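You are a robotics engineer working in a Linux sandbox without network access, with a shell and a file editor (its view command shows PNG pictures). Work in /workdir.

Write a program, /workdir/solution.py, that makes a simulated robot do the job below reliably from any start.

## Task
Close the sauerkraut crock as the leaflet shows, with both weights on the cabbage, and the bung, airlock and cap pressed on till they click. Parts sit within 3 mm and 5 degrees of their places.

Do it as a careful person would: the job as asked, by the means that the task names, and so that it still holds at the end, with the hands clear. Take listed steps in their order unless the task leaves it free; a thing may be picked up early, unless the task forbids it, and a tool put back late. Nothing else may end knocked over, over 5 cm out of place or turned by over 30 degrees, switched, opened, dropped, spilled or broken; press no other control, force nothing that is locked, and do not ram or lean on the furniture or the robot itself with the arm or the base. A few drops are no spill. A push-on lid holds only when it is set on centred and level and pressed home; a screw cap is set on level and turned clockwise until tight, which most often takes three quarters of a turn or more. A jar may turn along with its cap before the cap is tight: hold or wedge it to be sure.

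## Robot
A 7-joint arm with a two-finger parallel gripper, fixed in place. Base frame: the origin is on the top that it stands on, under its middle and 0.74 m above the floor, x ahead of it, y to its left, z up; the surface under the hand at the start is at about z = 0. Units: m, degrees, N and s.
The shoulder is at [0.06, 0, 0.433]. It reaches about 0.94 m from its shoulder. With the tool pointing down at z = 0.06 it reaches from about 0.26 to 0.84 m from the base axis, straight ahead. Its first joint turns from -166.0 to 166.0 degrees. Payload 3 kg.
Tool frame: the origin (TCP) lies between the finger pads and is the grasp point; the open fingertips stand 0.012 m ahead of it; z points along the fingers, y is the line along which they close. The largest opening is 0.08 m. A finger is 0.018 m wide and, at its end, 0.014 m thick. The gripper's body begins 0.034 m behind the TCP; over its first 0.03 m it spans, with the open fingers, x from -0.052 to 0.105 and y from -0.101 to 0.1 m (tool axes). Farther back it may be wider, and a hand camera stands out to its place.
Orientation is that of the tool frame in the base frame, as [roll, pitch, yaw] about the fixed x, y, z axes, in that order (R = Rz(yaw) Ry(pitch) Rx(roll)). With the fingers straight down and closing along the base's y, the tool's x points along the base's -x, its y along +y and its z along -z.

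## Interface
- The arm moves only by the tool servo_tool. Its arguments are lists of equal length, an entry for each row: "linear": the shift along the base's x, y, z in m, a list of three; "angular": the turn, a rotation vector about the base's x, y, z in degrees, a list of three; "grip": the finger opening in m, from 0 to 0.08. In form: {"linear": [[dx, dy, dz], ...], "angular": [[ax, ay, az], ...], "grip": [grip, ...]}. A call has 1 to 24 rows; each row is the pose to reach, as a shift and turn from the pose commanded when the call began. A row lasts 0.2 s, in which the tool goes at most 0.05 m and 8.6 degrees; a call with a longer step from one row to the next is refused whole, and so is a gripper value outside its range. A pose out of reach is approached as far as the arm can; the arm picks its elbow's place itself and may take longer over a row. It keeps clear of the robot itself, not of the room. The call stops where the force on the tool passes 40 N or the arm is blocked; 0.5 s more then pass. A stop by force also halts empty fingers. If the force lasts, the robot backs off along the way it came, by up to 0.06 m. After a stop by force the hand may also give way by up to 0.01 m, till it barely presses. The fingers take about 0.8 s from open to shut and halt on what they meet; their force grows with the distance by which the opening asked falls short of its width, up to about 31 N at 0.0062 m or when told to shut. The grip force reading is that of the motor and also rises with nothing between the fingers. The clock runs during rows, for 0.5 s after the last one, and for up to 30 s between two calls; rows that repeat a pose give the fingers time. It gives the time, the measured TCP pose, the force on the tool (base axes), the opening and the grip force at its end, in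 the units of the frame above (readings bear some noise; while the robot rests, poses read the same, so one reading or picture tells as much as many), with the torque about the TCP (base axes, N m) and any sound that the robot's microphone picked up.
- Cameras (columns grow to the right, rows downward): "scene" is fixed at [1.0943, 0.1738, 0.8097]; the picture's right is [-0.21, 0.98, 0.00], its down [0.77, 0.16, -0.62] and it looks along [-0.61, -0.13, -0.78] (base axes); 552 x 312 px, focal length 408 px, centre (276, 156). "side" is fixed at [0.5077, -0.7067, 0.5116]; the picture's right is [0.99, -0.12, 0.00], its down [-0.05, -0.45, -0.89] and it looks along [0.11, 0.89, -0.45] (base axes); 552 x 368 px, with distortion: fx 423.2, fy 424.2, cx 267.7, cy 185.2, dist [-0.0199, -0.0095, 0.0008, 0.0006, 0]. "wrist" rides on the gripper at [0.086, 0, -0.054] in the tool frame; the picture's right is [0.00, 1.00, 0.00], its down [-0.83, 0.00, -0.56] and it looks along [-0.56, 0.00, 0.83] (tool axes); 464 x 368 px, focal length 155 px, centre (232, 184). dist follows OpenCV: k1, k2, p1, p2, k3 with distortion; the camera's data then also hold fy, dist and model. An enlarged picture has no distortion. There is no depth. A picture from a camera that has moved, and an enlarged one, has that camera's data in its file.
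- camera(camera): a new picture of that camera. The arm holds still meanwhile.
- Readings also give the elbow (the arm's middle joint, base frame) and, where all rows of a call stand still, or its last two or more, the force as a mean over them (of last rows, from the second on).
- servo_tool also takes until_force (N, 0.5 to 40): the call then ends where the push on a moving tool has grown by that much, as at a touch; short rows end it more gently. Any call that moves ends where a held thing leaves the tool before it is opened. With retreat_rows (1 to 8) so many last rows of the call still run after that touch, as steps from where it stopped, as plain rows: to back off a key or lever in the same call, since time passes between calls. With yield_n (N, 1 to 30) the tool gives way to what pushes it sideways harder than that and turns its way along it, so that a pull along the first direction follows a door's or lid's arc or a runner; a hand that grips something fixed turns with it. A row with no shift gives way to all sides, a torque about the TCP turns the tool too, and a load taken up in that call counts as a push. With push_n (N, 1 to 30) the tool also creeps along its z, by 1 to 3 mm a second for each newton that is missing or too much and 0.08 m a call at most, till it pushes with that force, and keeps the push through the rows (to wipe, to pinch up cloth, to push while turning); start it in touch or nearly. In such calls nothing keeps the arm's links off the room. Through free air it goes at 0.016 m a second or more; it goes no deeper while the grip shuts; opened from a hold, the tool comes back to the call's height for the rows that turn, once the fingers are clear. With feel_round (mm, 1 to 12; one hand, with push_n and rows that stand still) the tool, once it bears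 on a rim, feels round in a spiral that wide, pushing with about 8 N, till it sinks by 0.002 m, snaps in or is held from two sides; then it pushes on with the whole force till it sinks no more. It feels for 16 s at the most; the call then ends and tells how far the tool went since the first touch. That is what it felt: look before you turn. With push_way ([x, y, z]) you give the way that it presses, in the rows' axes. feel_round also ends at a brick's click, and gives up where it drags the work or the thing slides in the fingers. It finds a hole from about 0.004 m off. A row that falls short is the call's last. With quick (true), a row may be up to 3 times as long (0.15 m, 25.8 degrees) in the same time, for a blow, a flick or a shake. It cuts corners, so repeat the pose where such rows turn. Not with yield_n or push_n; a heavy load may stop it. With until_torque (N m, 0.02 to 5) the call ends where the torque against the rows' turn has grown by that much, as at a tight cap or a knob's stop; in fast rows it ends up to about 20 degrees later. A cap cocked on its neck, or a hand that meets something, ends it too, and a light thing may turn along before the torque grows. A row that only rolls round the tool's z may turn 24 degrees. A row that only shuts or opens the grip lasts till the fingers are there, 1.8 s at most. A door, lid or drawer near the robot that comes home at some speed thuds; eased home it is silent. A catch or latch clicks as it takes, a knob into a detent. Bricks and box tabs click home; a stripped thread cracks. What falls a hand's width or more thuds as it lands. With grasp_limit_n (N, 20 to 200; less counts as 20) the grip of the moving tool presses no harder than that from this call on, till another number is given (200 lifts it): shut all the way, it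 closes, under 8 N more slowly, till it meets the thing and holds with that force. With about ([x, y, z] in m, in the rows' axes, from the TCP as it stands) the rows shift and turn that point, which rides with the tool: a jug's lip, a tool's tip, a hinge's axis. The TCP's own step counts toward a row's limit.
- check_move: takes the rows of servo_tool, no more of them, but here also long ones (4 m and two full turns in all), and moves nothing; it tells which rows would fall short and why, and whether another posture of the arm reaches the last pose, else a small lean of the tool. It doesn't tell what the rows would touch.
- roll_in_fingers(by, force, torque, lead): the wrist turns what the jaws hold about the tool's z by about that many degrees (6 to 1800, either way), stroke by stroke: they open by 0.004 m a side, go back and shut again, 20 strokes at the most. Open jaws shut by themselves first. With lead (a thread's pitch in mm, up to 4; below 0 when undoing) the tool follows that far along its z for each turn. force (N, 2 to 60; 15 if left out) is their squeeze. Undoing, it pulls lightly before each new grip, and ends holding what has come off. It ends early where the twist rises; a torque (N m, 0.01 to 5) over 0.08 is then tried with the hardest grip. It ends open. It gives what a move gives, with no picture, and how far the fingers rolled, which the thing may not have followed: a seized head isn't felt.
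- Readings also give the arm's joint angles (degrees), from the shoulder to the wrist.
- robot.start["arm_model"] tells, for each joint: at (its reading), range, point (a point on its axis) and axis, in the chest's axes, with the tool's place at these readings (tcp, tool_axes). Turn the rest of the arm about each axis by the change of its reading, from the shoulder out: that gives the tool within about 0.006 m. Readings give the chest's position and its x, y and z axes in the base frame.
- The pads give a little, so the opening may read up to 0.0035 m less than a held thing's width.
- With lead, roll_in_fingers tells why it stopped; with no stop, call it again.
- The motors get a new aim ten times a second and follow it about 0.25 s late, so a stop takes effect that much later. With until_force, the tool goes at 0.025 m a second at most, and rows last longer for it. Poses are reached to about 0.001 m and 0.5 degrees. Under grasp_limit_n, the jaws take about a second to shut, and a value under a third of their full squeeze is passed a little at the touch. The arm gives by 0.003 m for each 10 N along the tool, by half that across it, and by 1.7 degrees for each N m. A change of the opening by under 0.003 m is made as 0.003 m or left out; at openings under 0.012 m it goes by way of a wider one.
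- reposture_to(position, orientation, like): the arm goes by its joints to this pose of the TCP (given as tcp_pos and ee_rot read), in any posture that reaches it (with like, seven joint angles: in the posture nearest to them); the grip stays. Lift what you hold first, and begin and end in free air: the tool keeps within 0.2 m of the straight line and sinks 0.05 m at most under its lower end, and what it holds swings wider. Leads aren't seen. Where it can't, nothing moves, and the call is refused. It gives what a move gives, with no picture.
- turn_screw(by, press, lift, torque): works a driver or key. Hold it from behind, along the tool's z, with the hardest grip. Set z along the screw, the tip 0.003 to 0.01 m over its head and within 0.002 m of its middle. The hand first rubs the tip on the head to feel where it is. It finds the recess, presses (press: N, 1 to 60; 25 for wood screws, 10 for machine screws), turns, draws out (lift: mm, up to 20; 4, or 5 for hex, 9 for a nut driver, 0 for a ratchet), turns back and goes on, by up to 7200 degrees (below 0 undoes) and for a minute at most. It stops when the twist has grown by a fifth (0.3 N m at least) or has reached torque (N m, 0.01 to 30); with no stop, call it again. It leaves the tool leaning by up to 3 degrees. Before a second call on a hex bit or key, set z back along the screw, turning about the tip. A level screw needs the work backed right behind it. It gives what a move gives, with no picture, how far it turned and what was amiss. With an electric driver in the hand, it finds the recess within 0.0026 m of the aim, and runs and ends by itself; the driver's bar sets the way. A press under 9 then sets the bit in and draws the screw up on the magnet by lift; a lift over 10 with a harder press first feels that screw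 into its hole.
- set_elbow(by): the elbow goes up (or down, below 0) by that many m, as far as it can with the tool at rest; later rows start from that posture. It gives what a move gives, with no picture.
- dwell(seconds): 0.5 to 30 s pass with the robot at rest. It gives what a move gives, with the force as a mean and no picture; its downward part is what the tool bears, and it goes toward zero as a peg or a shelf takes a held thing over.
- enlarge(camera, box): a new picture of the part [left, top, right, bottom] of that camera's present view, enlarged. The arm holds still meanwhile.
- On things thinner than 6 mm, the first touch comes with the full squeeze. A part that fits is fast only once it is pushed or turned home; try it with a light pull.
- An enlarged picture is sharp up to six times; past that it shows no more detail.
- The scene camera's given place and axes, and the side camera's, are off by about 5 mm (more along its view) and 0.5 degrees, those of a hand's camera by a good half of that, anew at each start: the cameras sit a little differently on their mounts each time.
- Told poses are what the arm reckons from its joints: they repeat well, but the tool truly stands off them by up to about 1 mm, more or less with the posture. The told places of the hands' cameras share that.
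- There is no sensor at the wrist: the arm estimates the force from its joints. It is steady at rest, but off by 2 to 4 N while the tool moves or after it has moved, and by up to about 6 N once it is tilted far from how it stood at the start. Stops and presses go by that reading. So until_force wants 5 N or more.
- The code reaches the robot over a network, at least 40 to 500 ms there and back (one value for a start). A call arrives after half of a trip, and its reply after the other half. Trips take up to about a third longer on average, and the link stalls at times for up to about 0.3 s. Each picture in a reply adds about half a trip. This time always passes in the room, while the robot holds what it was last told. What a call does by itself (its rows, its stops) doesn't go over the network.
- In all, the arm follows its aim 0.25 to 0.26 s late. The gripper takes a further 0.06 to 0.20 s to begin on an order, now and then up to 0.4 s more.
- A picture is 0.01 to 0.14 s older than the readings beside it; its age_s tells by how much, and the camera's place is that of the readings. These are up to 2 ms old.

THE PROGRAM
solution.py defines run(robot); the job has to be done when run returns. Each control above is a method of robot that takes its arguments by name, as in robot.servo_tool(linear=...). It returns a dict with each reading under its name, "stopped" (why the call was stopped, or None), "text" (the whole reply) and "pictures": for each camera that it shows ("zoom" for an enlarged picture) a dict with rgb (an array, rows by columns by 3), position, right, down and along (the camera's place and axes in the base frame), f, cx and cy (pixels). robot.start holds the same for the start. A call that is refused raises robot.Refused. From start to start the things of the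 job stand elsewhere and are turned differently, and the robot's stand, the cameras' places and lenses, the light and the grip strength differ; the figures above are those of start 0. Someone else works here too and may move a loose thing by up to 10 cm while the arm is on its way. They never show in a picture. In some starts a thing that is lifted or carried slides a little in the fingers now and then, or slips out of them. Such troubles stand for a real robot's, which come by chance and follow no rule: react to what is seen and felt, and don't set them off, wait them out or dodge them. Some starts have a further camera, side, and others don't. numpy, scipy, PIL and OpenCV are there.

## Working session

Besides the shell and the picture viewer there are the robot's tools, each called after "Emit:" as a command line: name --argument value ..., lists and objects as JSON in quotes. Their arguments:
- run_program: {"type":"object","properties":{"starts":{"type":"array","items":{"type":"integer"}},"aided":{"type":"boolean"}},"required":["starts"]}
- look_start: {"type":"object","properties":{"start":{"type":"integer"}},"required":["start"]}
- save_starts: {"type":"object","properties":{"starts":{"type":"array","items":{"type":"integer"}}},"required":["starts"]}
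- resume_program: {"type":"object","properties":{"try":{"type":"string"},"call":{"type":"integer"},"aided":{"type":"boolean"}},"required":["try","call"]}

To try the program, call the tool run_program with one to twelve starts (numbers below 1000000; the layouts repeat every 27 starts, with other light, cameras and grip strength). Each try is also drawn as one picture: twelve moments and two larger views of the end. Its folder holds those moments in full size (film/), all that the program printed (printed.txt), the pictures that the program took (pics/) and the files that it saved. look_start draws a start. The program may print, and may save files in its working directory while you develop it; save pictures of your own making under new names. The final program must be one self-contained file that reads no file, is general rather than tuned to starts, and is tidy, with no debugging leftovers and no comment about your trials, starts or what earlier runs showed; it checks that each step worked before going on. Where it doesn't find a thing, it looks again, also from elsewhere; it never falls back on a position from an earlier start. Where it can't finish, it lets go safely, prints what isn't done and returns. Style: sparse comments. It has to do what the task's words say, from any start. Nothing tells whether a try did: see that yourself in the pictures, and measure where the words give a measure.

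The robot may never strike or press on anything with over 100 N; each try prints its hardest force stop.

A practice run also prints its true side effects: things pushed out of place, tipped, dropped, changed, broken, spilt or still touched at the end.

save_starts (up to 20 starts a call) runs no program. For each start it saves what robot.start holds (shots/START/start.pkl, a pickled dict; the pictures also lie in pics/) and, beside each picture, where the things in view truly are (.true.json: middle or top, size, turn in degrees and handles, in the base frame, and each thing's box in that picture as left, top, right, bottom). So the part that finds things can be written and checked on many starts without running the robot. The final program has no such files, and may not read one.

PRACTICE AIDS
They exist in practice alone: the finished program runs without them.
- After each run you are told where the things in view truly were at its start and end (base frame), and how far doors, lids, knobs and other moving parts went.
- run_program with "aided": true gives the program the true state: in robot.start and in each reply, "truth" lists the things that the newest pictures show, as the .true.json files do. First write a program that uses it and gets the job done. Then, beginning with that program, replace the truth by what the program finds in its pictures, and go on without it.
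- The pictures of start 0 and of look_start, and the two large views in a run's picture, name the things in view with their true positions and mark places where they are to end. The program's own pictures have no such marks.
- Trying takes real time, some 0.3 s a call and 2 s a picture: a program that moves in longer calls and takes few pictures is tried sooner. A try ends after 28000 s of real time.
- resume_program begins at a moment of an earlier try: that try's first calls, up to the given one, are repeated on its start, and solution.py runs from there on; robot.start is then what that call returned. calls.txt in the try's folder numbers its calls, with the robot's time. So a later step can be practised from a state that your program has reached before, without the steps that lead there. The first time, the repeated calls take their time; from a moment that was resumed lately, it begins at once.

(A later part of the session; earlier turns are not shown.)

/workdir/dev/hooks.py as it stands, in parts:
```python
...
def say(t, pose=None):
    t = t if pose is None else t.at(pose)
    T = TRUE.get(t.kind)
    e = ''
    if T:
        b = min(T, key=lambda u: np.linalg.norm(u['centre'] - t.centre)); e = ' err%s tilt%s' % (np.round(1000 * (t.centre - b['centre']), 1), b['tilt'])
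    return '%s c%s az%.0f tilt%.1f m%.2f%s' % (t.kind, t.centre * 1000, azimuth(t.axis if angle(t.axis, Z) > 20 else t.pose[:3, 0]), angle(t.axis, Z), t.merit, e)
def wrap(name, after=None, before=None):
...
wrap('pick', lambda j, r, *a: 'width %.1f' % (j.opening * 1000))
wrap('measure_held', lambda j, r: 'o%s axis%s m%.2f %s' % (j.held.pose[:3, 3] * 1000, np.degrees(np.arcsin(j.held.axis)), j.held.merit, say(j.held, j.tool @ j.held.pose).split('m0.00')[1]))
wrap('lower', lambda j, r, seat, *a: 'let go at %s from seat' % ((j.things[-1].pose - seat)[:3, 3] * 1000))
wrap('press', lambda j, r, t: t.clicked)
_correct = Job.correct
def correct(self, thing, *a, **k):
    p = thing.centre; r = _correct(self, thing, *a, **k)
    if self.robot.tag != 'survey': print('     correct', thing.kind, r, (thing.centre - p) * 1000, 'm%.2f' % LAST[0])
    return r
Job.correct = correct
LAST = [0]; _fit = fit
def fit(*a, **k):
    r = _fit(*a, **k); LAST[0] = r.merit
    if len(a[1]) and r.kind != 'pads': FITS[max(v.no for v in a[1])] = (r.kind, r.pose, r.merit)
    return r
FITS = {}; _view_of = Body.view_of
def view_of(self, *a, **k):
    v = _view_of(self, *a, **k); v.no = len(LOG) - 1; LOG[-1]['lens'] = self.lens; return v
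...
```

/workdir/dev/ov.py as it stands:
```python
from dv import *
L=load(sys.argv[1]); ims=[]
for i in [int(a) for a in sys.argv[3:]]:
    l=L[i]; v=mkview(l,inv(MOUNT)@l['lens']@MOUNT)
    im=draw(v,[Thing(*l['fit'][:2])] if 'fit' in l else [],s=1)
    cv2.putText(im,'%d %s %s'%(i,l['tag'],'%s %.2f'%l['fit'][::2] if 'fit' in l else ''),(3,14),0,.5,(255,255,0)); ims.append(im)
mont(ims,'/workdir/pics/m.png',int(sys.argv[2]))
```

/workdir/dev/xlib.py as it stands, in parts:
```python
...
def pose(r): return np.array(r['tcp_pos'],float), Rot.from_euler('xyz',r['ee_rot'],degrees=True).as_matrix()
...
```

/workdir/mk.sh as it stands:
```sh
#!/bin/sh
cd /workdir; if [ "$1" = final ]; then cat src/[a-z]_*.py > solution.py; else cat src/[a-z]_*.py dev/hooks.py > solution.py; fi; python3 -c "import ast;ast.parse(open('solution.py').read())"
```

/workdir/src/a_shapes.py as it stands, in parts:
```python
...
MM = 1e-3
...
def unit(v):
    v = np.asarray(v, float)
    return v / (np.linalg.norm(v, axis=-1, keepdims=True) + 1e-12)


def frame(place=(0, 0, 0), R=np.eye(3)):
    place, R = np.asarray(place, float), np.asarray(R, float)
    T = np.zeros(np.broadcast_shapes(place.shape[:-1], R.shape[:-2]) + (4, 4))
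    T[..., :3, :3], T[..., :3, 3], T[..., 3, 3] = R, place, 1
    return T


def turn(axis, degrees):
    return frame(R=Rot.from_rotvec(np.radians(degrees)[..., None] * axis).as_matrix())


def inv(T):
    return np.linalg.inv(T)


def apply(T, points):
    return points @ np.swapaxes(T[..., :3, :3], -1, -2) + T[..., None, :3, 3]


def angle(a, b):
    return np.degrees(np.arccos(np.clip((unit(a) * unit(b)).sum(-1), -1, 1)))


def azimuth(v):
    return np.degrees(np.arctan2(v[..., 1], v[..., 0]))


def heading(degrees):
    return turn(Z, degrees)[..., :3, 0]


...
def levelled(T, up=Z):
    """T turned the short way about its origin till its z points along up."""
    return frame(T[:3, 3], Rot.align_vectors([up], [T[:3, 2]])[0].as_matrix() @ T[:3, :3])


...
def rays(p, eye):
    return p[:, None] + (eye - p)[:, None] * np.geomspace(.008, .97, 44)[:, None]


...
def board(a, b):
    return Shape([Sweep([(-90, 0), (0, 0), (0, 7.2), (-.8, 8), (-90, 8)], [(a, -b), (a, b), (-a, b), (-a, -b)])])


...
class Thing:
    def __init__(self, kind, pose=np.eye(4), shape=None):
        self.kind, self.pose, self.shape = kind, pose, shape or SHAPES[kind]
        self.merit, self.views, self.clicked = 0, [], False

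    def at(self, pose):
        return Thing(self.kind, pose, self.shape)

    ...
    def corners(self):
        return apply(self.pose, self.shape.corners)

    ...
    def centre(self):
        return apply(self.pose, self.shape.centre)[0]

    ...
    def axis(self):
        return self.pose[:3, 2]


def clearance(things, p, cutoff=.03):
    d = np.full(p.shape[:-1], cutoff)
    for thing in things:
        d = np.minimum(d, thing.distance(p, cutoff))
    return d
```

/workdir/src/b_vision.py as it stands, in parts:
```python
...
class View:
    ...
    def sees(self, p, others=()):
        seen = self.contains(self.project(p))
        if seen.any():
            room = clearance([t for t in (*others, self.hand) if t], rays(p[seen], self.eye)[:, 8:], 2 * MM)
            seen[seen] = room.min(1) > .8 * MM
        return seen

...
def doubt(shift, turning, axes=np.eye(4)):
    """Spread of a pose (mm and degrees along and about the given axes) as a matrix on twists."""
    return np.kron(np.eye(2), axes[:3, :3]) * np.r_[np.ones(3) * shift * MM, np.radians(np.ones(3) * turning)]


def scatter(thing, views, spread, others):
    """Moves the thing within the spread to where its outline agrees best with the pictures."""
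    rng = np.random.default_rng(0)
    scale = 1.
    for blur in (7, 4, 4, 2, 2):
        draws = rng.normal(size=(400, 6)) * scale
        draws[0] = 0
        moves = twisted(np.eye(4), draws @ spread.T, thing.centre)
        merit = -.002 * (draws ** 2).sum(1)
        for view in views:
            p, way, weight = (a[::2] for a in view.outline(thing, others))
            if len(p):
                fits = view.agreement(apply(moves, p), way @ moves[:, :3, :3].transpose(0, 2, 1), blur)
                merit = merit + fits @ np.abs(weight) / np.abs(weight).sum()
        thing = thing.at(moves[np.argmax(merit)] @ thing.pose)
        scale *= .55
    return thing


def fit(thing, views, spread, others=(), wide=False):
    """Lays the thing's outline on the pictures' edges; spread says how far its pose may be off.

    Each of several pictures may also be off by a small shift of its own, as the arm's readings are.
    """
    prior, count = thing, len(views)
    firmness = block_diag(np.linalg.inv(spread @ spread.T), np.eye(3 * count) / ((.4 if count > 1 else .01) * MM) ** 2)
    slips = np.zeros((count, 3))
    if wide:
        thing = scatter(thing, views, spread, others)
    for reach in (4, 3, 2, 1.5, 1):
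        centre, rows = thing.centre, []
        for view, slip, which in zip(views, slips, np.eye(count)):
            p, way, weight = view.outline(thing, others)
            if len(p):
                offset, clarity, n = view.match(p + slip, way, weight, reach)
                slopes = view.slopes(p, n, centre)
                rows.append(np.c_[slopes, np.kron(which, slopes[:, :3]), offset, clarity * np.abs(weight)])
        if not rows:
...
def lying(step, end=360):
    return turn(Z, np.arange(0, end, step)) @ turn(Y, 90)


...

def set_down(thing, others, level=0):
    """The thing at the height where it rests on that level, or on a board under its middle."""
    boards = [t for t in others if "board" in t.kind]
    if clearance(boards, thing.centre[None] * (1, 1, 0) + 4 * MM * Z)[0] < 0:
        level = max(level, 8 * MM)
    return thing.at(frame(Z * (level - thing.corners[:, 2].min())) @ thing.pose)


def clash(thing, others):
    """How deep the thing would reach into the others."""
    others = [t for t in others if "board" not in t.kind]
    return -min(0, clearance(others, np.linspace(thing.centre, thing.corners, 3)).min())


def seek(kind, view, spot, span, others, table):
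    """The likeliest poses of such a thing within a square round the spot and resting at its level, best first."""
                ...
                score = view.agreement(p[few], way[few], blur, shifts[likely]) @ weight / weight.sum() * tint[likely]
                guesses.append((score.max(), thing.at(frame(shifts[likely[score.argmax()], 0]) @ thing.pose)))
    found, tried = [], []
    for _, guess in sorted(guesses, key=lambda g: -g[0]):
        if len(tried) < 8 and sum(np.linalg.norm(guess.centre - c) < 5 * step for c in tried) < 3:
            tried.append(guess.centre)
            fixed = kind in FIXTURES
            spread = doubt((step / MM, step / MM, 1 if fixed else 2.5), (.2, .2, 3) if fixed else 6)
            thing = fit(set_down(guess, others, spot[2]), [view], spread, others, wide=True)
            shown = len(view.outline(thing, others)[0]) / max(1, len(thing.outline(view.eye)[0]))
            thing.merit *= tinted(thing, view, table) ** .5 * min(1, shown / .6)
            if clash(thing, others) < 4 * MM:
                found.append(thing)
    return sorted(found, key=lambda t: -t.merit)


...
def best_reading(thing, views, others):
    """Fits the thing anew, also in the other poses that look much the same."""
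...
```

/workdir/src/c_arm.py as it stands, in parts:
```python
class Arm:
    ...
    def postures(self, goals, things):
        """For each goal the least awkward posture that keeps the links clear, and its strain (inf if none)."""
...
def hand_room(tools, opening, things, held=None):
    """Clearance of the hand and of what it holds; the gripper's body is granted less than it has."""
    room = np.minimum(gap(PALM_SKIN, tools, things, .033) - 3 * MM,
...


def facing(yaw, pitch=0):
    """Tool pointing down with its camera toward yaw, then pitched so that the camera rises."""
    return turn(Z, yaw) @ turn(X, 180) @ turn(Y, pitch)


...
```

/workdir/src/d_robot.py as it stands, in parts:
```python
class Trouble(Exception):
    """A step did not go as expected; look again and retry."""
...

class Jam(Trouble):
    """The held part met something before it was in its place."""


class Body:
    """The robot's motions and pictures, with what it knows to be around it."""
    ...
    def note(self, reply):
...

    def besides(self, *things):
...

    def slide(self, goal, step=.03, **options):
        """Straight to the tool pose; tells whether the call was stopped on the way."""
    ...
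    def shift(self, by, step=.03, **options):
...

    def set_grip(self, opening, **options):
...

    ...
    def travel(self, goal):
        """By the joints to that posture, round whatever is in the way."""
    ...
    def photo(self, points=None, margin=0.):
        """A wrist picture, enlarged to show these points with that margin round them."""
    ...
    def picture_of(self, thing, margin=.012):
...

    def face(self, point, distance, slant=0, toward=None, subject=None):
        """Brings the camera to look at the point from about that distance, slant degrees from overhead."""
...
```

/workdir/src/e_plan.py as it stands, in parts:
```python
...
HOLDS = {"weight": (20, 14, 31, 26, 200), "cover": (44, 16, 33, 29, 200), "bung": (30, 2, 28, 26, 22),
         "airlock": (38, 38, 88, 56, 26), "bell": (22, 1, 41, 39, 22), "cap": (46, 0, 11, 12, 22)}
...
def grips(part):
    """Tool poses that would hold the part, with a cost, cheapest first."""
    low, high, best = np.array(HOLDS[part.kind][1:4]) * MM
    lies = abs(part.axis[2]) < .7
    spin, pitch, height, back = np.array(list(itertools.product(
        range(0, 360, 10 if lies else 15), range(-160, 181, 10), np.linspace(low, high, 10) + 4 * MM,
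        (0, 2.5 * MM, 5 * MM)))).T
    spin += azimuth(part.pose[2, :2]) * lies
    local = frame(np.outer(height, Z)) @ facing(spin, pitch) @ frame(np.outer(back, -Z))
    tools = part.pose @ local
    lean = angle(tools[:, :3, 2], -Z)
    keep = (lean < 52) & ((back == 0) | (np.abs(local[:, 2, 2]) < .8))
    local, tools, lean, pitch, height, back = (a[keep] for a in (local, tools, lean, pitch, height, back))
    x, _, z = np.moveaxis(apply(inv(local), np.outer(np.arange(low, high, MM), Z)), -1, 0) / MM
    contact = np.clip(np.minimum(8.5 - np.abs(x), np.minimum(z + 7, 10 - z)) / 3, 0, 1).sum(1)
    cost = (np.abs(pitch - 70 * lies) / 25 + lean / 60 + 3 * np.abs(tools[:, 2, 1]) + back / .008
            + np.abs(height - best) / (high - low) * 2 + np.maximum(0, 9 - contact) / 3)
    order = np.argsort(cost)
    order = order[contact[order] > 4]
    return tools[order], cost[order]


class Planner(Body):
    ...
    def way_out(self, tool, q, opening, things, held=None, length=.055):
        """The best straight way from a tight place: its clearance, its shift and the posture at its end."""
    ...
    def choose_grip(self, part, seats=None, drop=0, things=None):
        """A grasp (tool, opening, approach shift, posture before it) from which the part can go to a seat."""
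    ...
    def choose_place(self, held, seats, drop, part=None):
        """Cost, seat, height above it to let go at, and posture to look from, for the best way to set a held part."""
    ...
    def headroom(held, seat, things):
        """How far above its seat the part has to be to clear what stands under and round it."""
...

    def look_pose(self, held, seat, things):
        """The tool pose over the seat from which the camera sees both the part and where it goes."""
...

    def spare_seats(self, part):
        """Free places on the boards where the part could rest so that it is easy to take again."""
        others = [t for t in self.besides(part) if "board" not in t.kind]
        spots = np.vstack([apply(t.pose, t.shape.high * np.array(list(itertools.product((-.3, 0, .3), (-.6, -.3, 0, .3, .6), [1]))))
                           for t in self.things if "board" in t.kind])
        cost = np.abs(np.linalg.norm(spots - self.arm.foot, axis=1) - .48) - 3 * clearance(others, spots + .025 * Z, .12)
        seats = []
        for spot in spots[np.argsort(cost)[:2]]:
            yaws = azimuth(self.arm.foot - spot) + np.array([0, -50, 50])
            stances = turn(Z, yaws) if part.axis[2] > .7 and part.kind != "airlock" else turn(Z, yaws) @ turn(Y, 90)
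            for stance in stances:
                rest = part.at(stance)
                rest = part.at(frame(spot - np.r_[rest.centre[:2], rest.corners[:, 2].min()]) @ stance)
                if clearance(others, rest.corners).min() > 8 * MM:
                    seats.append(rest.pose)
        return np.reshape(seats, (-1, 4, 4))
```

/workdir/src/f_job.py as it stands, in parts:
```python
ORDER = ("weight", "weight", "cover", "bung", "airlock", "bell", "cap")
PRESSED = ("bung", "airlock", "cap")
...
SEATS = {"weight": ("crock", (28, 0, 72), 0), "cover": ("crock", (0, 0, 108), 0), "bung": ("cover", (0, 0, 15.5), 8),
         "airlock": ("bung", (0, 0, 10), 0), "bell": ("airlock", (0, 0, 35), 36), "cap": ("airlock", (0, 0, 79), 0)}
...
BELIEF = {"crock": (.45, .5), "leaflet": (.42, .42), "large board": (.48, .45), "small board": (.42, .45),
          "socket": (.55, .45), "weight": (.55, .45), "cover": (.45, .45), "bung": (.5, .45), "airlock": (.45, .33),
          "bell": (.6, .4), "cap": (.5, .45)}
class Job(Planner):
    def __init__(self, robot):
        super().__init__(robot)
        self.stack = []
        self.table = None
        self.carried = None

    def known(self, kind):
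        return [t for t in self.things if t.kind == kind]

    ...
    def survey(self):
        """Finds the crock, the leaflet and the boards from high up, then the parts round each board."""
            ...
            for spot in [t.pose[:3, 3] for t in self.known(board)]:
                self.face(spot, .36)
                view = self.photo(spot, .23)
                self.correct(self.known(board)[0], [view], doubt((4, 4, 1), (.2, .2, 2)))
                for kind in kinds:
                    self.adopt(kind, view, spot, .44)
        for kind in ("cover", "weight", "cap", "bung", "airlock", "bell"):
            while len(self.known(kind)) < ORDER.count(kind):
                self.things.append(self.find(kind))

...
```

```bash
cd /workdir && head -82 runs/008_start6/printed.txt | cut -c1-200
```

```text
  #5 p1 calibrate: [-6.4  1.1  2.1] [0s]
  #19 p10 survey: 
    crock c[395.1 378.6  56.8] az12 tilt0.0 m0.73 err[ 0.1 -1.4 -1.2] tilt0
    leaflet c[613.8 452.8 132.6] az-89 tilt0.0 m0.67 err[-1.2 -2.2 -0.4] tilt0
    large board c[318.2 585.4   3.5] az86 tilt0.1 m0.92 err[ 0.2 -0.6 -0.5] tilt0
    small board c[299.6 193.9   4.1] az90 tilt0.0 m0.81 err[-0.4 -1.1 -9.9] tilt0
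    cover c[386.6 580.8  23. ] az0 tilt0.5 m0.81 err[ 0.6 -1.2 -2. ] tilt0
    weight c[241.3 636.9  22.6] az86 tilt0.4 m0.88 err[ 0.3 -1.1 -1.4] tilt0
    weight c[235.1 544.6  22.7] az-94 tilt1.3 m0.88 err[ 0.1 -1.4 -1.3] tilt0
    socket c[339.7 159.   17.9] az0 tilt0.0 m0.82
    cap c[264.6 137.1  12.9] az-0 tilt0.8 m0.90 err[-0.4 -0.9 -1.1] tilt0
    bung c[259.5 229.4  21.9] az0 tilt1.8 m0.85 err[-0.5 -0.6 -0.1] tilt0
    airlock c[413.2 213.   19. ] az-89 tilt90.4 m0.60 err[-0.8 -1.   0. ] tilt90
    bell c[313.6 209.9  29.2] az0 tilt0.6 m0.77 err[-0.4 -1.1  0.2] tilt0 [38s]
  #24 p12 inspect: True crock c[394.7 379.5  57.6] az12 tilt0.1 m0.75 err[-0.3 -0.5 -0.4] tilt0 [3s]
  #29 p14 inspect: True weight c[234.9 544.5  23. ] az-94 tilt0.1 m0.69 err[-0.1 -1.5 -1. ] tilt0 [1s]
  #29 p14 misfit: [214.4 -64.6   0.1  74.2] [0s]
  #29 p14 choose_grip: weight lean 0 roll 0 beta 0 s 27 open 34 room 3.4 (state 0) [1s]
  #38 p16 measure_held: o[-0.   0.1 26.7] axis[ -0.4   0.1 -89.5] m0.00  err[-0.8 -0.5  0.4] tilt0 [0s]
  #38 p16 pick: width 19.6 [0s]
  #41 p17 measure_held: o[ 0.  -0.1 26.7] axis[ -0.8   0.3 -89.1] m0.00  err[-0.6 -0.6 -0.4] tilt0 [0s]
     correct crock True [-0.4 -0.2  0.1] m0.58
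  #49 p18 lower: let go at [0.4 0.9 0. ] from seat [0s]
  #54 p20 inspect: True weight c[362.5 373.1  87.3] az-168 tilt0.7 m0.75 err[-0.5 -0.9 -0.7] tilt0 [1s]
     correct crock True [ 0.1 -0.  -0.2] m0.73
  #54 p20 misfit: [ 0.6 -0.3  0.7  0. ] [0s]
  #58 p22 inspect: True weight c[241.3 636.8  22.9] az86 tilt0.2 m0.81 err[ 0.3 -1.2 -1.1] tilt0 [1s]
  #58 p22 misfit: [311.4 -64.6   0.2  74.2] [0s]
  #58 p22 choose_grip: weight lean 0 roll -0 beta -0 s 27 open 34 room 3.4 (state 1) [1s]
  #67 p24 measure_held: o[ 0.4 -0.3 27.1] axis[ -0.6   0.8 -89. ] m0.00  err[-0.9 -0.3 -0.1] tilt0 [0s]
  #67 p24 pick: width 19.6 [0s]
  #70 p25 measure_held: o[ 0.5 -0.3 27.1] axis[ -0.5   0.9 -89. ] m0.00  err[-0.5  0.3  0.3] tilt0 [0s]
     correct crock True [-0.   0.4  0.1] m0.82
  #78 p26 lower: let go at [ 0.2 -0.   0.1] from seat [0s]
  #84 p28 inspect: True weight c[425.4 385.6  86.8] az12 tilt0.2 m0.80 err[ 0.4 -0.4 -1.2] tilt0 [1s]
     correct crock True [ 0.1 -0.2  0. ] m0.82
  #84 p28 misfit: [ 0.6 -0.8  0.2  0.5] [0s]
  #88 p30 inspect: True cover c[385.7 580.7  23.9] az0 tilt0.4 m0.69 err[-0.3 -1.3 -1.1] tilt0 [1s]
  #88 p30 misfit: [ 201.5 -100.9    0.4    0. ] [0s]
  #88 p30 choose_grip: cover lean 0 roll 0 beta -0 s 31 open 58 room 4.4 (state 2) [1s]
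  #97 p32 measure_held: o[ 0.1 -0.2 31.2] axis[  0.5   0.3 -89.4] m0.00  err[0.2 0.1 0. ] tilt0 [0s]
  #97 p32 pick: width 43.7 [0s]
  #100 p33 measure_held: o[ 0.  -0.2 31.2] axis[  0.5   0.3 -89.4] m0.00  err[-0.  -0.3 -0.5] tilt0 [0s]
     correct crock True [-0.   0.5 -0. ] m0.87
  #107 p34 lower: let go at [ 0.4 -0.1 -0.5] from seat [0s]
  #112 p36 inspect: True cover c[394.9 379.6 124. ] az-18 tilt0.4 m0.74 err[-0.1 -0.4 -1. ] tilt0 [2s]
     correct crock True [-0.1 -0.6  0.1] m0.66
  #112 p36 misfit: [ 0.7 -0.9  0.4  0. ] [0s]
  #120 p38 inspect: True bung c[259.3 229.5  23.5] az-0 tilt0.1 m0.80 err[-0.7 -0.5  1.5] tilt0 [1s]
  #120 p38 misfit: [ 202.1 -113.4    0.1    0. ] [0s]
  #120 p38 choose_grip: bung lean 0 roll 0 beta -0 s 26 open 44 room 6.6 (state 3) [2s]
  #129 p40 measure_held: o[-5.4  0.3 29. ] axis[  1.4  -0.5 -88.5] m0.00  err[ 3.  -2.7 -2.2] tilt0 [0s]
  #129 p40 pick: width 27.3 [0s]
  #134 p41 measure_held: o[-8.3 -0.3 30.6] axis[  2.3   0.2 -87.7] m0.00  err[ 5.1  4.4 -3.7] tilt1 [0s]
     correct cover True [-0.4  0.2  0.4] m0.62
     #139 servo_tool z=167.7 F=[-1.6  0.2  0.3] stopped in row 12: the force on the tool changed by as much as was asked; the commanded pose now lies on the r []
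the bung stopped 13 mm short of its place
  #142 p43 measure_held: o[-0.2 -0.2 26.7] axis[ -2.    0.4 -88. ] m0.00  err[-0.3  0.3  0.1] tilt4 [0s]
     correct cover True [-0.1 -0.   0.1] m0.67
  #145 p45 measure_held: o[-0.1 -0.2 26.7] axis[ -2.1   0.4 -87.9] m0.00  err[-0.1  0.1  0.1] tilt0 [0s]
     correct cover True [-0.1  0.1  0.3] m0.71
  #152 p46 lower: let go at [-0.3  0.3  4.9] from seat [0s]
  #159 p48 inspect: True bung c[395. 380. 138.] az72 tilt0.8 m0.80 err[-0. -0.  0.] tilt0 [1s]
     correct cover True [ 0.3  0.1 -0.6] m0.55
  #159 p48 misfit: [0.5 1.  0.8 0. ] [0s]
     correct bung True [-0.4  0.1  0.3] m0.82
     #174 servo_tool z=162.9 F=[-4.7 -1.8 18.2]  ['heard: snap']
  #176 p49 press: True [0s]
  #182 p51 inspect: True bung c[394.7 380.  137.1] az72 tilt0.6 m0.82 err[-0.3 -0.   0.1] tilt0 [1s]
     correct cover True [ 0.1 -0.1  0.1] m0.61
  #182 p51 misfit: [0.2 0.1 0.6 0. ] [0s]
  #188 p53 inspect: True airlock c[413.5 213.4  20. ] az-89 tilt89.8 m0.58 err[-0.5 -0.6  1. ] tilt90 [1s]
  #188 p53 misfit: [ 167.6 -157.2   89.8    0. ] [0s]
  #188 p53 choose_grip: airlock lean 20 roll 0 beta 70 s 60 open 52 room 3.0 (state 4) [2s]
  #197 p55 measure_held: o[-54.8   0.1  25. ] axis[ 70.6   0.  -19.4] m0.00  err[-0.8 -0.   0.9] tilt90 [0s]
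  #197 p55 pick: width 36.3 [0s]
  #202 p56 measure_held: o[-54.8   0.1  25.1] axis[ 70.6  -0.  -19.4] m0.00  err[-1.1  0.7 -0.6] tilt0 [0s]
     correct bung True [-0.2  0.6 -0. ] m0.64
     #207 servo_tool z=194.1 F=[ 3.5 -1.2  1.3] stopped in row 21: the force on the tool changed by as much as was asked; the commanded pose now lies on the r []
  #209 p57 lower: let go at [-0.1  0.3  1. ] from seat [0s]
  #215 p59 inspect: True airlock c[395.3 380.2 178.3] az-93 tilt0.5 m0.74 err[ 0.3  0.2 -0.7] tilt0 [1s]
     correct bung False [0. 0. 0.] m0.40
```

```bash
cd /workdir && python3 dev/ov.py 008_start6 4 15 31 39 40 42 54 56 33
```

```text
(no output)
```

View /workdir/pics/m.png

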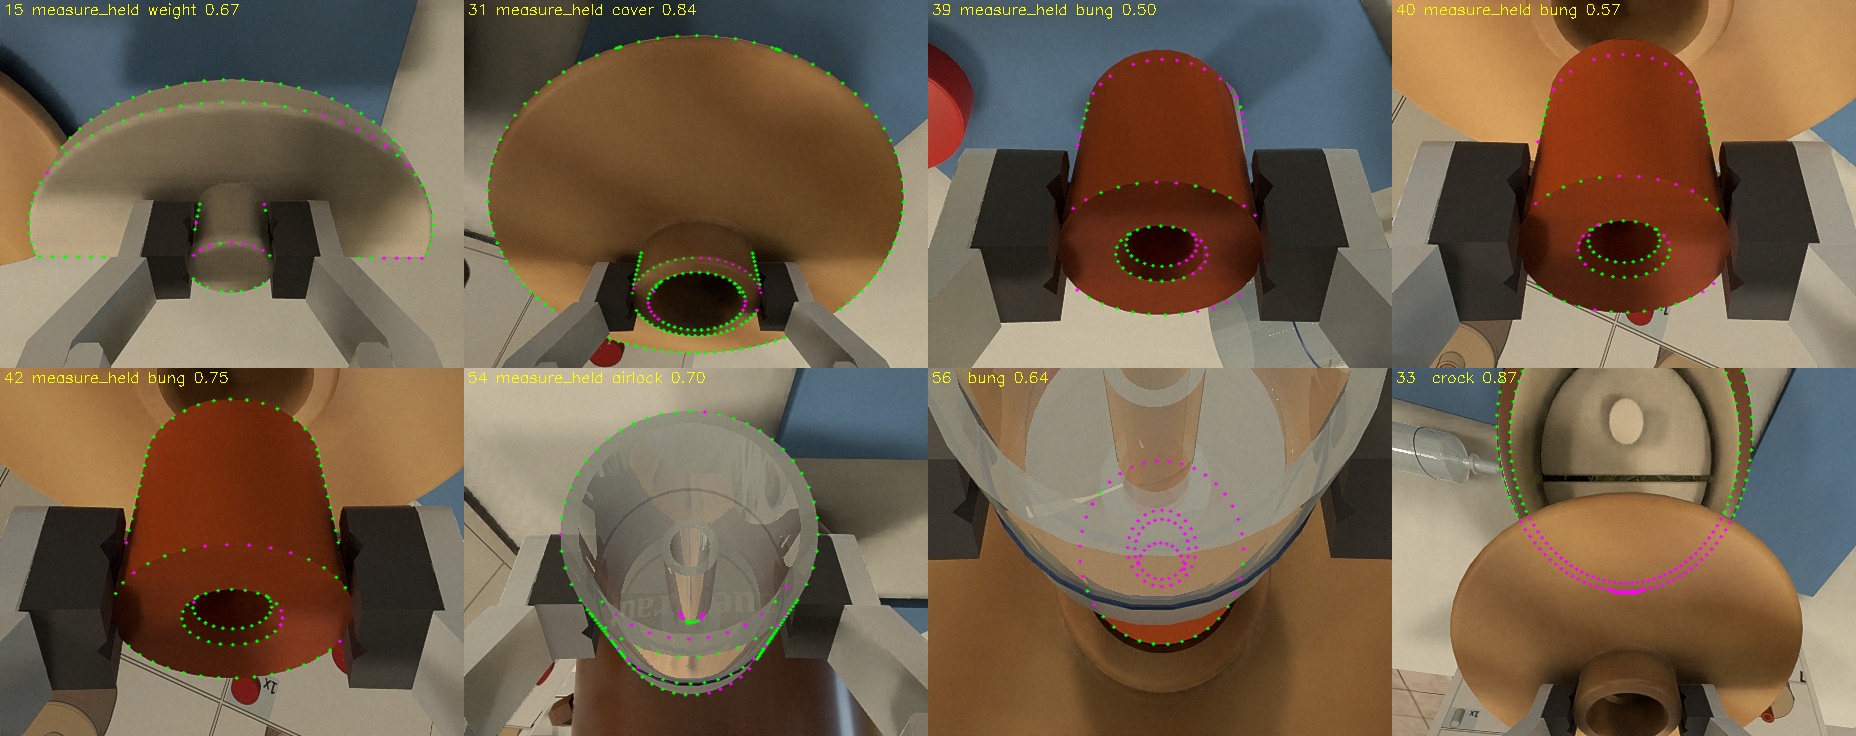

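```bash
cd /workdir && python3 - <<'E'
s=open('src/b_vision.py').read()
s=s.replace('''def scatter(thing, views, spread, others):
    """Moves the thing within the spread to where its outline agrees best with the pictures."""
    rng = np.random.default_rng(0)
''','''def scatter(thing, views, spread, others, seed):
    """Moves the thing within the spread to where its outline agrees best with the pictures."""
    rng = np.random.default_rng(seed)
''')
s=s.replace('''def fit(thing, views, spread, others=(), wide=False):
    """Lays the thing's outline on the pictures' edges; spread says how far its pose may be off.

    Each of several pictures may also be off by a small shift of its own, as the arm's readings are.
    """
    prior, count = thing, len(views)
''','''def fit(thing, views, spread, others=(), tries=2):
    """Lays the thing's outline on the pictures' edges; spread says how far its pose may be off."""
    starts = [thing] + [scatter(thing, views, spread, others, seed) for seed in range(tries)]
    return max((settle(start, thing, views, spread, others) for start in starts), key=lambda t: t.merit)


def settle(thing, prior, views, spread, others):
    """Draws the outline onto the nearest edges; each of several pictures may be off by a small shift of its own."""
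    count = len(views)
''')
s=s.replace('''    if wide:
        thing = scatter(thing, views, spread, others)
''','')
s=s.replace("thing = fit(set_down(guess, others, spot[2]), [view], spread, others, wide=True)","thing = fit(set_down(guess, others, spot[2]), [view], spread, others, tries=1)")
s=s.replace(", wide=True","")
a=s.index('def set_down('); b=s.index('def clash(')
s=s[:a]+'''def set_down(thing, others, level=0):
    """The thing at the height where it rests on that level, or on something flat under its middle."""
    column = thing.centre * (1, 1, 0) + np.outer(level + np.arange(.5, 25) * MM, Z)
    solid = clearance([t for t in others if "board" in t.kind or t.kind == "cover"], column) < 0
    return thing.at(frame(Z * (column[solid, 2].max(initial=level) - thing.corners[:, 2].min())) @ thing.pose)


'''+s[b:]
s=s.replace('''            room = clearance([t for t in (*others, self.hand) if t], rays(p[seen], self.eye)[:, 8:], 2 * MM)
''','''            opaque = [t for t in (*others, self.hand) if t and t.kind != "airlock"]
            room = clearance(opaque, rays(p[seen], self.eye)[:, 8:], 2 * MM)
''') if False else s
open('src/b_vision.py','w').write(s)

s=open('src/e_plan.py').read()
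s=s.replace('''np.linspace(low, high, 10) + 4 * MM,
        (0, 2.5 * MM, 5 * MM)))).T''','''np.linspace(low + 4 * MM, high + 5 * MM, 10),
        (0, 2.5 * MM, 5 * MM)))).T''')
a=s.index('    def spare_seats(')
s=s[:a]+'''    def spare_seats(self, part):
        """Free places on the boards where the part could rest: those for standing, then those for lying."""
        others = [t for t in self.besides(part) if "board" not in t.kind]
        shares = np.array(list(itertools.product((-.4, 0, .4), (-.6, -.3, 0, .3, .6), [1])))
        spots = np.vstack([apply(t.pose, t.shape.high * shares) for t in self.things if "board" in t.kind])
        cost = np.abs(np.linalg.norm(spots - self.arm.foot, axis=1) - .48) - 3 * clearance(others, spots + .025 * Z, .12)
        for tilt in {"airlock": [90], "weight": [0], "cover": [0]}.get(part.kind, [0, 90]):
            seats = []
            for spot in spots[np.argsort(cost)[:2]]:
                for stance in turn(Z, azimuth(self.arm.foot - spot) + np.array([0, -50, 50, 180])) @ turn(Y, tilt):
                    rest = part.at(stance)
                    rest = part.at(frame(spot - np.r_[rest.centre[:2], rest.corners[:, 2].min()]) @ stance)
                    if clearance(others, rest.corners).min() > 8 * MM:
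                        seats.append(rest.pose)
            if seats:
                yield np.array(seats)
'''
open('src/e_plan.py','w').write(s)

s=open('src/a_shapes.py').read()
s=s.replace("self.merit, self.views, self.clicked = 0, [], False","self.merit, self.views, self.clicked, self.presses, self.placings = 0, [], False, 0, 0")
open('src/a_shapes.py','w').write(s)

s=open('src/f_job.py').read()
s=s.replace(", wide=True","")
a=s.index('    def correct(')
s=s[:a]+'''    def around(self, thing):
        """All else that could hide the thing, with what the hand holds."""
        return self.besides(thing) + ([self.held.at(self.tool @ self.held.pose)] if self.held else [])

    def correct(self, thing, views, spread):
        """Moves the thing to where the pictures show it, if they do."""
        seen = fit(thing, views, spread, self.around(thing))
        if seen.merit > BELIEF[thing.kind][1]:
            thing.pose = seen.pose
        return seen.merit > BELIEF[thing.kind][1]

    def inspect(self, thing):
        """Measures the thing closely from above and from a side; tells whether it was there."""
        others, needed = self.besides(thing), BELIEF[thing.kind][1]
        distance = .13 + .6 * thing.shape.size
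        aim = thing.top if thing.axis[2] > .7 else thing.centre
        self.face(aim, distance, subject=thing)
        above = self.picture_of(thing, .02)
        seen = fit(thing, [above], doubt(3.5, (.2, .2, 2) if thing.kind == "crock" else 5), others, tries=3)
        if seen.merit < .7 * needed:
            return False
        toward = None
        if abs(seen.axis[2]) < .7:
            toward = max(seen.axis, -seen.axis, key=lambda way: clearance(
                others, seen.centre + np.outer((.04, .07, .1), unit(way + Z))).sum() - .01 * way @ unit(aim - self.arm.foot))
        sunk = thing.kind in ("weight", "bell") and thing.centre[2] > .07
        self.face(aim, distance, 22 if sunk else 42, toward, thing)
        seen = best_reading(seen, [above, self.picture_of(seen)], others)
        if seen.merit < needed:
            return False
        thing.pose, thing.views, thing.merit = seen.pose, seen.views, seen.merit
        return True

    def find(self, kind, near=None):
        """Looks for a part from one place after another, beginning where it was last."""
        middle = self.stack[0].pose[:3, 3] * (1, 1, 0)
        boards = [(t.pose[:3, 3] * (1, 1, 0), .44) for t in self.things if "board" in t.kind]
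        spots = boards if kind in ("weight", "cover") else boards[::-1]
        spots.append((middle + Z * (.123 if len(self.stack) > 3 else .072), .15))
        spots += [(middle + radius * heading(a), .36) for radius, step in ((.16, 90), (.36, 45)) for a in range(0, 360, step)]
        if near is not None:
            spots = sorted([(near * (1, 1, 0), .34)] + spots, key=lambda s: np.linalg.norm(s[0] - near))
        for spot, span in spots:
            try:
                self.face(spot, .18 + .4 * span)
            except Trouble:
                continue
            for thing in seek(kind, self.photo(spot, .55 * span), spot, span, self.things, self.table)[:2]:
                if thing.merit > .55 * BELIEF[kind][0] and self.inspect(thing) and clash(thing, self.things) < 4 * MM:
                    self.things.append(thing)
                    return thing
        raise Trouble(f"the {kind} is not to be seen")

    def locate(self, kind):
        """The next part of that kind, freshly measured."""
        loose = [t for t in self.known(kind) if t not in self.stack]
        part = max(loose, key=lambda t: t.centre[2] - .01 * np.linalg.norm(t.centre - self.arm.foot), default=None)
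        if part and self.inspect(part):
            return part
        self.things = self.besides(part)
        return self.find(kind, part and part.centre)

    def follow_crock(self):
        """Checks where the crock stands; if it was moved, all that is on it went along."""
        crock = self.stack[0]
        middle = crock.pose[:3, 3] * (1, 1, 0)
        for toward in heading(azimuth(self.arm.foot - middle) + np.array([0, 70, -70])):
            self.face(crock.centre, .42, 30, toward, crock)
            views = [self.photo(crock.centre, .2)]
            seen = fit(crock, views, doubt((2, 2, .5), (.1, .1, 1)), self.around(crock))
            if seen.merit > .7 * BELIEF["crock"][1] and np.linalg.norm(seen.centre - crock.centre) < 4 * MM:
                return
            others = [t for t in self.around(crock) if t not in self.stack]
            for seen in seek("crock", views[0], middle, .26, others, None)[:1]:
                seen = best_reading(seen.at(frame(seen.pose[:3, 3], crock.pose[:3, :3])), views, others)
                if seen.merit > .7 * BELIEF["crock"][1]:
                    moved = seen.pose @ inv(crock.pose)
                    for thing in self.stack:
                        thing.pose = moved @ thing.pose
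                    return

    def seats(self, kind):
        base = levelled(self.host(kind).pose)
        seats = base @ turn(Z, np.array([0, 180] if kind == "weight" else [0])) @ frame(np.array(SEATS[kind][1]) * MM)
        taken = [t for t in self.stack if t.kind == kind]
        return seats[clearance(taken, seats[:, :3, 3] + .02 * Z) > .01]

    def misfit(self, part):
        """How far the part is from its seat: sideways and upward (mm), tilted and turned (degrees)."""
        host = self.host(part.kind)
        if np.linalg.norm(part.centre - host.top) < .06:
            self.correct(host, part.views, doubt(1.5, .3))
        off = min(inv(self.seats(part.kind)) @ part.pose, key=lambda T: np.linalg.norm(T[:3, 3]))
        aside, up = np.split(apply(off, part.shape.centre)[0] - part.shape.centre, [2])
        turned = abs(azimuth(off[:3, 0])) if part.kind == "weight" else 0
        return np.linalg.norm(aside) / MM, up[0] / MM, angle(off[:3, 2], Z), turned

    def holds(self, part):
        return -8 * MM < self.opening - HOLDS[part.kind][0] * MM < 2.5 * MM

    def pick(self, part, tool, opening, shift, posture):
        self.set_grip(opening)
        self.travel(posture)
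        seen = fit(part, [self.picture_of(part)], doubt(1.2, 1), self.besides(part), tries=0)
        if seen.merit < .75 * BELIEF[part.kind][1]:
            raise Trouble(f"the {part.kind} is no longer where it was")
        tool = frame(seen.centre - part.centre) @ tool
        part.pose = seen.pose
        self.slide(frame(.75 * shift) @ tool)
        if not self.slide(tool, .004, until_force=8):
            self.slide(tool)
        elif np.linalg.norm(self.tool[:3, 3] - tool[:3, 3]) > 2.5 * MM:
            self.shift(shift)
            raise Trouble(f"the hand met something on its way to the {part.kind}")
        self.set_grip(0, grasp_limit_n=HOLDS[part.kind][4])
        if not self.holds(part):
            self.set_grip(opening)
            self.shift(shift)
            raise Trouble(f"the {part.kind} was not caught")
        self.things = self.besides(part)
        self.carried, self.held, self.attempts = part, part.at(inv(self.tool) @ part.pose), 0
        if self.shift(self.way_out(self.tool, self.joints, self.opening, self.things, self.held)[1], .012):
            raise Trouble(self.reply["stopped"])
        self.measure_held()

    def measure_held(self):
        """Finds how the part sits in the fingers now."""
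        view = self.picture_of(self.held.at(self.tool @ self.held.pose), .008)
        guess = self.held.at(self.tool @ self.held.pose)
        seen = max((fit(guess, [view], scale * doubt((2, .6, 2), (1.5, 4, 3), self.tool), tries=3) for scale in (1, 2.5)),
                   key=lambda t: t.merit)
        if seen.merit < BELIEF[seen.kind][1]:
            raise Trouble(f"the {seen.kind} does not sit in the fingers as expected")
        self.held = seen.at(inv(self.tool) @ seen.pose)

    def sight(self, host):
        """The shift from where the host was thought to be to where the camera sees it from here."""
        for thing in self.stack[self.stack.index(host)::-1][:2]:
            before = thing.centre
            view = self.photo(thing.top, .045) if thing.kind == "cover" else self.picture_of(thing)
            if self.correct(thing, [view], doubt((2, 2, 1), .2)):
                if thing is not host:
                    host.pose = frame(thing.centre - before) @ host.pose
                return thing.centre - before
        raise Trouble(f"the {host.kind} is no longer where it was")

    def place(self, seats, drop, host=None):
        """Carries the held part to one of the seats, lines it up by sight and sets it down, if the hand can."""
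        kind = self.held.kind
        cost, seat, _, posture = self.choose_place(self.held, seats, drop)
        if not np.isfinite(cost):
            return False
        self.travel(posture)
        for _ in range(4):
            self.measure_held()
            if host:
                seat = frame(self.sight(host)) @ seat
            if kind != "weight":
                seat = frame(seat[:3, 3]) @ levelled(frame(R=(self.tool @ self.held.pose)[:3, :3]), seat[:3, 2])
            look = self.look_pose(self.held, seat, self.things)
            swing = Rot.from_matrix((look @ inv(self.tool))[:3, :3]).magnitude()
            if swing < .03 and np.linalg.norm((look - self.tool)[:3, 3]) < 4 * MM:
                break
            if hand_room(look, self.opening, self.things, self.held) < 4 * MM or self.slide(look, .012):
                raise Trouble(f"the {kind} could not be lined up")
        self.lower(seat, drop)
        return True

    def lower(self, seat, drop):
        part, opening = self.carried, (HOLDS[self.held.kind][0] + 8) * MM
        tool = seat @ inv(self.held.pose)
        heights = np.arange(0, drop + 3.5 * MM, .5 * MM)
        free = hand_room(frame(np.outer(heights, Z)) @ tool, opening, self.things) > 1.3 * MM
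        if not free.any():
            raise Trouble(f"the hand would not fit over the {part.kind}'s place")
        height = heights[free.argmax()]
        entry = frame(Z * (max(self.headroom(self.held, seat, self.things), height) + 5 * MM)) @ tool
        over = frame(Z * max(0, (self.tool - entry)[2, 3])) @ entry
        clicks = self.clicks
        if any(self.slide(pose, .012) for pose in (over, entry, entry)):
            raise Trouble(self.reply["stopped"])
        self.slide(frame(Z * (height if height else -2.5 * MM)) @ tool, 1.2 * MM, until_force=7)
        short = (self.tool - tool)[2, 3] - height
        if short > 3.5 * MM:
            self.slide(over, .012)
            raise Trouble(f"the {part.kind} stopped {short / MM:.0f} mm short of its place")
        self.let_go(opening)
        part.pose = frame(Z * (seat - part.pose)[2, 3]) @ part.pose
        part.clicked, part.presses = self.clicks > clicks, 0

    def let_go(self, opening):
        self.carried.pose = self.tool @ self.held.pose
        self.set_grip(opening)
        self.things.append(self.carried)
        self.carried = self.held = None
        self.shift(self.way_out(self.tool, self.joints, opening, self.things)[1], .008)

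    def press(self, part):
        """Presses on the part with the fingertips, ever harder, till it clicks."""
        opening = .022 if part.kind == "airlock" else 0
        tools = frame(part.top + .04 * Z) @ facing(np.arange(0, 360, 20))
        q, strain = self.arm.postures(tools, self.things)
        cost = strain + .2 * np.abs(q - self.joints).sum(1) + 100 * (.03 - hand_room(tools, opening, self.things))
        self.set_grip(opening)
        self.travel(q[np.argmin(cost)])
        if not self.correct(part, [self.picture_of(part)], doubt(1.2, 1)):
            raise Trouble(f"the {part.kind} is no longer where it was")
        touch = frame(part.top + .012 * Z, tools[np.argmin(cost), :3, :3])
        self.slide(frame(4 * MM * Z) @ touch)
        clicks, rest = self.clicks, self.reply["ft_force"][2]
        for _ in range(24):
            self.note(self.robot.servo_tool(linear=[[0, 0, -1.2 * MM]], angular=[[0, 0, 0]], grip=[self.grip]))
            if self.clicks > clicks or self.reply["stopped"] or self.reply["ft_force"][2] - rest > 32:
                break
        part.clicked, part.presses = self.clicks > clicks, part.presses + 1
        self.slide(frame(.04 * Z) @ touch, .012)

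    def fetch(self, part):
        """Picks the part so that it can go to its seat, or else to a better place to take it from."""
        grip = self.choose_grip(part, self.seats(part.kind), SEATS[part.kind][2] * MM)
        if grip:
            return self.pick(part, *grip)
        near = [t for t in self.besides(part, *self.stack) if t.kind in HOLDS and np.linalg.norm(t.centre - part.centre) < .13]
        for thing in [part] + sorted(near, key=lambda t: np.linalg.norm(t.centre - part.centre)):
            for seats in self.spare_seats(thing) if thing is part or self.inspect(thing) else ():
                grip = self.choose_grip(thing, seats, 4 * MM)
                if grip:
                    return self.pick(thing, *grip)
        raise Trouble(f"the {part.kind} cannot be grasped")

    def deliver(self, wanted):
        """Sets the held part on its seat; if it is not its turn or that fails, on a board."""
        part = self.carried
        self.attempts += 1
        if part.kind == wanted and self.attempts <= 3:
            if self.place(self.seats(wanted), SEATS[wanted][2] * MM, self.host(wanted)):
                part.placings += 1
                return
        if not any(self.place(seats, 4 * MM) for seats in self.spare_seats(part)):
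            raise Trouble(f"the {part.kind} cannot be set down as it is held")

    def step(self):
        wanted = ORDER[len(self.stack) - 1]
        if self.held:
            return self.deliver(wanted)
        self.set_grip(.08)
        part = self.locate(wanted)
        aside, up, tilt, turned = self.misfit(part)
        ease = 2 if part.clicked else min(1.4, .8 + .2 * part.placings)
        if wanted in PRESSED and not part.clicked and part.presses < 2 and aside < 3 and -3 < up < 6 and tilt < 7:
            self.press(part)
        elif aside < 2 * ease and abs(up) < 2 * ease and tilt < 3.5 * ease and turned < 3 * ease:
            self.stack.append(part)
        else:
            self.fetch(part)

    def recover(self):
        """Frees the hand and checks whatever the trouble may have changed."""
        lost = None
        if self.held:
            self.set_grip(0)
            if not self.holds(self.held):
                lost = self.held.at(self.tool @ self.held.pose)
                self.carried = self.held = None
        if hand_room(self.tool, self.opening, self.things, self.held) < .015:
            self.shift(self.way_out(self.tool, self.joints, self.opening, self.things, self.held)[1], .012)
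        if not self.held:
            self.set_grip(.08)
        self.follow_crock()
        if lost:
            self.find(lost.kind, lost.centre)
            del self.stack[1 if len(self.stack) < 4 else -1:]

    def finish(self):
        self.survey()
        self.inspect(self.stack[0])
        troubles, shaken = 0, False
        for _ in range(70):
            if len(self.stack) > len(ORDER) or troubles > 14:
                break
            try:
                if shaken:
                    shaken = False
                    self.recover()
                self.step()
            except Trouble as trouble:
                print(f"Trying again: {trouble}.")
                troubles, shaken = troubles + 1, True
        self.face(self.stack[0].top, .5)


def run(robot):
    Job(robot).finish()
'''
s=s.replace("self.things.append(self.find(kind))","self.find(kind)")
s=s.replace("        self.carried = None\n\n    def known","        self.carried = None\n        self.attempts = 0\n\n    def known")
open('src/f_job.py','w').write(s)
s=open('src/d_robot.py').read()
s=s.replace('''class Jam(Trouble):
    """The held part met something before it was in its place."""


''','')
open('src/d_robot.py','w').write(s)
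s=open('dev/hooks.py').read()
s=s.replace("j.held.merit, say","LAST[1], say")
s=s.replace("LAST = [0]; _fit","LAST = [0, 0]; _fit")
s=s.replace("""    r = _fit(*a, **k); LAST[0] = r.merit
    if len(a[1]) and r.kind != 'pads': FITS[max(v.no for v in a[1])] = (r.kind, r.pose, r.merit)
""","""    r = _fit(*a, **k); LAST[0] = r.merit
    no = max(v.no for v in a[1])
    if r.kind != 'pads' and (no not in FITS or (FITS[no][0] == r.kind and FITS[no][2] < r.merit)): FITS[no] = (r.kind, r.pose, r.merit)
    LAST[1] = FITS[no][2] if no in FITS else 0
""")
s=s.replace("wrap('press',","wrap('follow_crock', lambda j, r: say(j.stack[0]))\nwrap('press',")
open('dev/hooks.py','w').write(s)
E
./mk.sh
```

```text
(no output)
```

Emit:
run_program --starts '[6]' --aided true

```text
start 6: the program ran to its end; ended at 764 s after 408 calls; force stops 0; side effects: none; picture: runs/009_start6/film.png
truly, at the start (base frame, m): sauerkraut crock middle [0.395, 0.38, 0.058], turned 12.0 degrees; half moon weight middle [0.241, 0.638, 0.024], turned 86.0 degrees; half moon weight middle [0.235, 0.546, 0.024], turned -94.0 degrees; wooden crock cover middle [0.386, 0.582, 0.025], turned -94.0 degrees; airlock bell middle [0.314, 0.211, 0.029], turned 57.0 degrees; rubber bung middle [0.26, 0.23, 0.022], turned -90.0 degrees; clear airlock middle [0.414, 0.214, 0.019], turned 1.0 degrees; airlock dust cap middle [0.265, 0.138, 0.014], turned -42.0 degrees; airlock board middle [0.3, 0.195, 0.014], turned -90.0 degrees; crock leaflet middle [0.615, 0.455, 0.133], turned -89.0 degrees
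truly, at the end (base frame, m): sauerkraut crock middle [0.395, 0.38, 0.058], turned 12.0 degrees; half moon weight middle [0.425, 0.386, 0.088], turned 13.0 degrees; half moon weight middle [0.363, 0.375, 0.088], turned -168.0 degrees; wooden crock cover middle [0.394, 0.38, 0.125], turned -112.0 degrees; airlock bell middle [0.394, 0.381, 0.193], turned 41.0 degrees; rubber bung middle [0.394, 0.38, 0.137], turned -153.0 degrees; clear airlock middle [0.394, 0.38, 0.177], turned -32.0 degrees; airlock dust cap middle [0.265, 0.138, 0.014], turned -42.0 degrees
n: the bell cannot be grasped.
  #364 p97 follow_crock: crock c[394.3 379.3  57.8] az12 tilt0.1 m0.77 err[-0.7 -0.7 -0.2] tilt0 [1s]
  #370 p99 inspect: True bell c[391.7 379.4 195.2] az-18 tilt6.1 m0.70 err[-2.3 -1.6  2.2] tilt0 [2s]
     correct airlock True [-0.1 -0.1 -0.1] m0.84
  #370 p99 misfit: [2.7 5.7 6.1 0. ] [1s]
  #370 p99 choose_grip: bell none (state 30) [3s]
  #370 p99 choose_grip: bell none (state 31) [3s]
  #370 p99 choose_grip: bell none (state 32) [3s]
Trying again: the bell cannot be grasped.
  #373 p100 follow_crock: crock c[394.3 379.3  57.8] az12 tilt0.1 m0.77 err[-0.7 -0.7 -0.2] tilt0 [1s]
  #379 p102 inspect: True bell c[391.7 379.4 195.4] az-18 tilt5.9 m0.64 err[-2.3 -1.6  2.4] tilt0 [2s]
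     correct airlock True [ 0.  -0.   0.1] m0.84
  #379 p102 misfit: [2.7 5.8 5.9 0. ] [1s]
  #379 p102 choose_grip: bell none (state 33) [3s]
  #379 p102 choose_grip: bell none (state 34) [3s]
  #379 p102 choose_grip: bell none (state 35) [4s]
Trying again: the bell cannot be grasped.
  #382 p103 follow_crock: crock c[394.3 379.3  57.8] az12 tilt0.1 m0.77 err[-0.7 -0.7 -0.2] tilt0 [1s]
  #388 p105 inspect: True bell c[392.4 380.9 194. ] az-18 tilt4.7 m0.67 err[-1.6 -0.1  1. ] tilt0 [2s]
     correct airlock True [-0.1  0.  -0.1] m0.83
  #388 p105 misfit: [2.  4.6 4.7 0. ] [1s]
  #388 p105 choose_grip: bell none (state 36) [4s]
  #388 p105 choose_grip: bell none (state 37) [4s]
  #388 p105 choose_grip: bell none (state 38) [3s]
Trying again: the bell cannot be grasped.
  #391 p106 follow_crock: crock c[394.3 379.3  57.8] az12 tilt0.1 m0.77 err[-0.7 -0.7 -0.2] tilt0 [1s]
  #397 p108 inspect: True bell c[393.5 380.3 193.1] az-18 tilt2.0 m0.68 err[-0.5 -0.7  0.1] tilt0 [2s]
     correct airlock True [ 0.2  0.1 -0. ] m0.84
  #397 p108 misfit: [1.  3.7 2.  0. ] [1s]
  #397 p108 choose_grip: bell none (state 39) [4s]
  #397 p108 choose_grip: bell none (state 40) [4s]
  #397 p108 choose_grip: bell none (state 41) [4s]
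Trying again: the bell cannot be grasped.
  #400 p109 follow_crock: crock c[394.3 379.3  57.8] az12 tilt0.1 m0.77 err[-0.7 -0.7 -0.2] tilt0 [1s]
  #406 p111 inspect: True bell c[392.  379.1 194.4] az-18 tilt6.4 m0.66 err[-2.  -1.9  1.4] tilt0 [2s]
     correct airlock True [ 0.  -0.1  0. ] m0.84
  #406 p111 misfit: [2.6 5.  6.4 0. ] [1s]
  #406 p111 choose_grip: bell none (state 42) [3s]
  #406 p111 choose_grip: bell none (state 43) [3s]
  #406 p111 choose_grip: bell none (state 44) [4s]
Trying again: the bell cannot be grasped.
cpu 295 s
```

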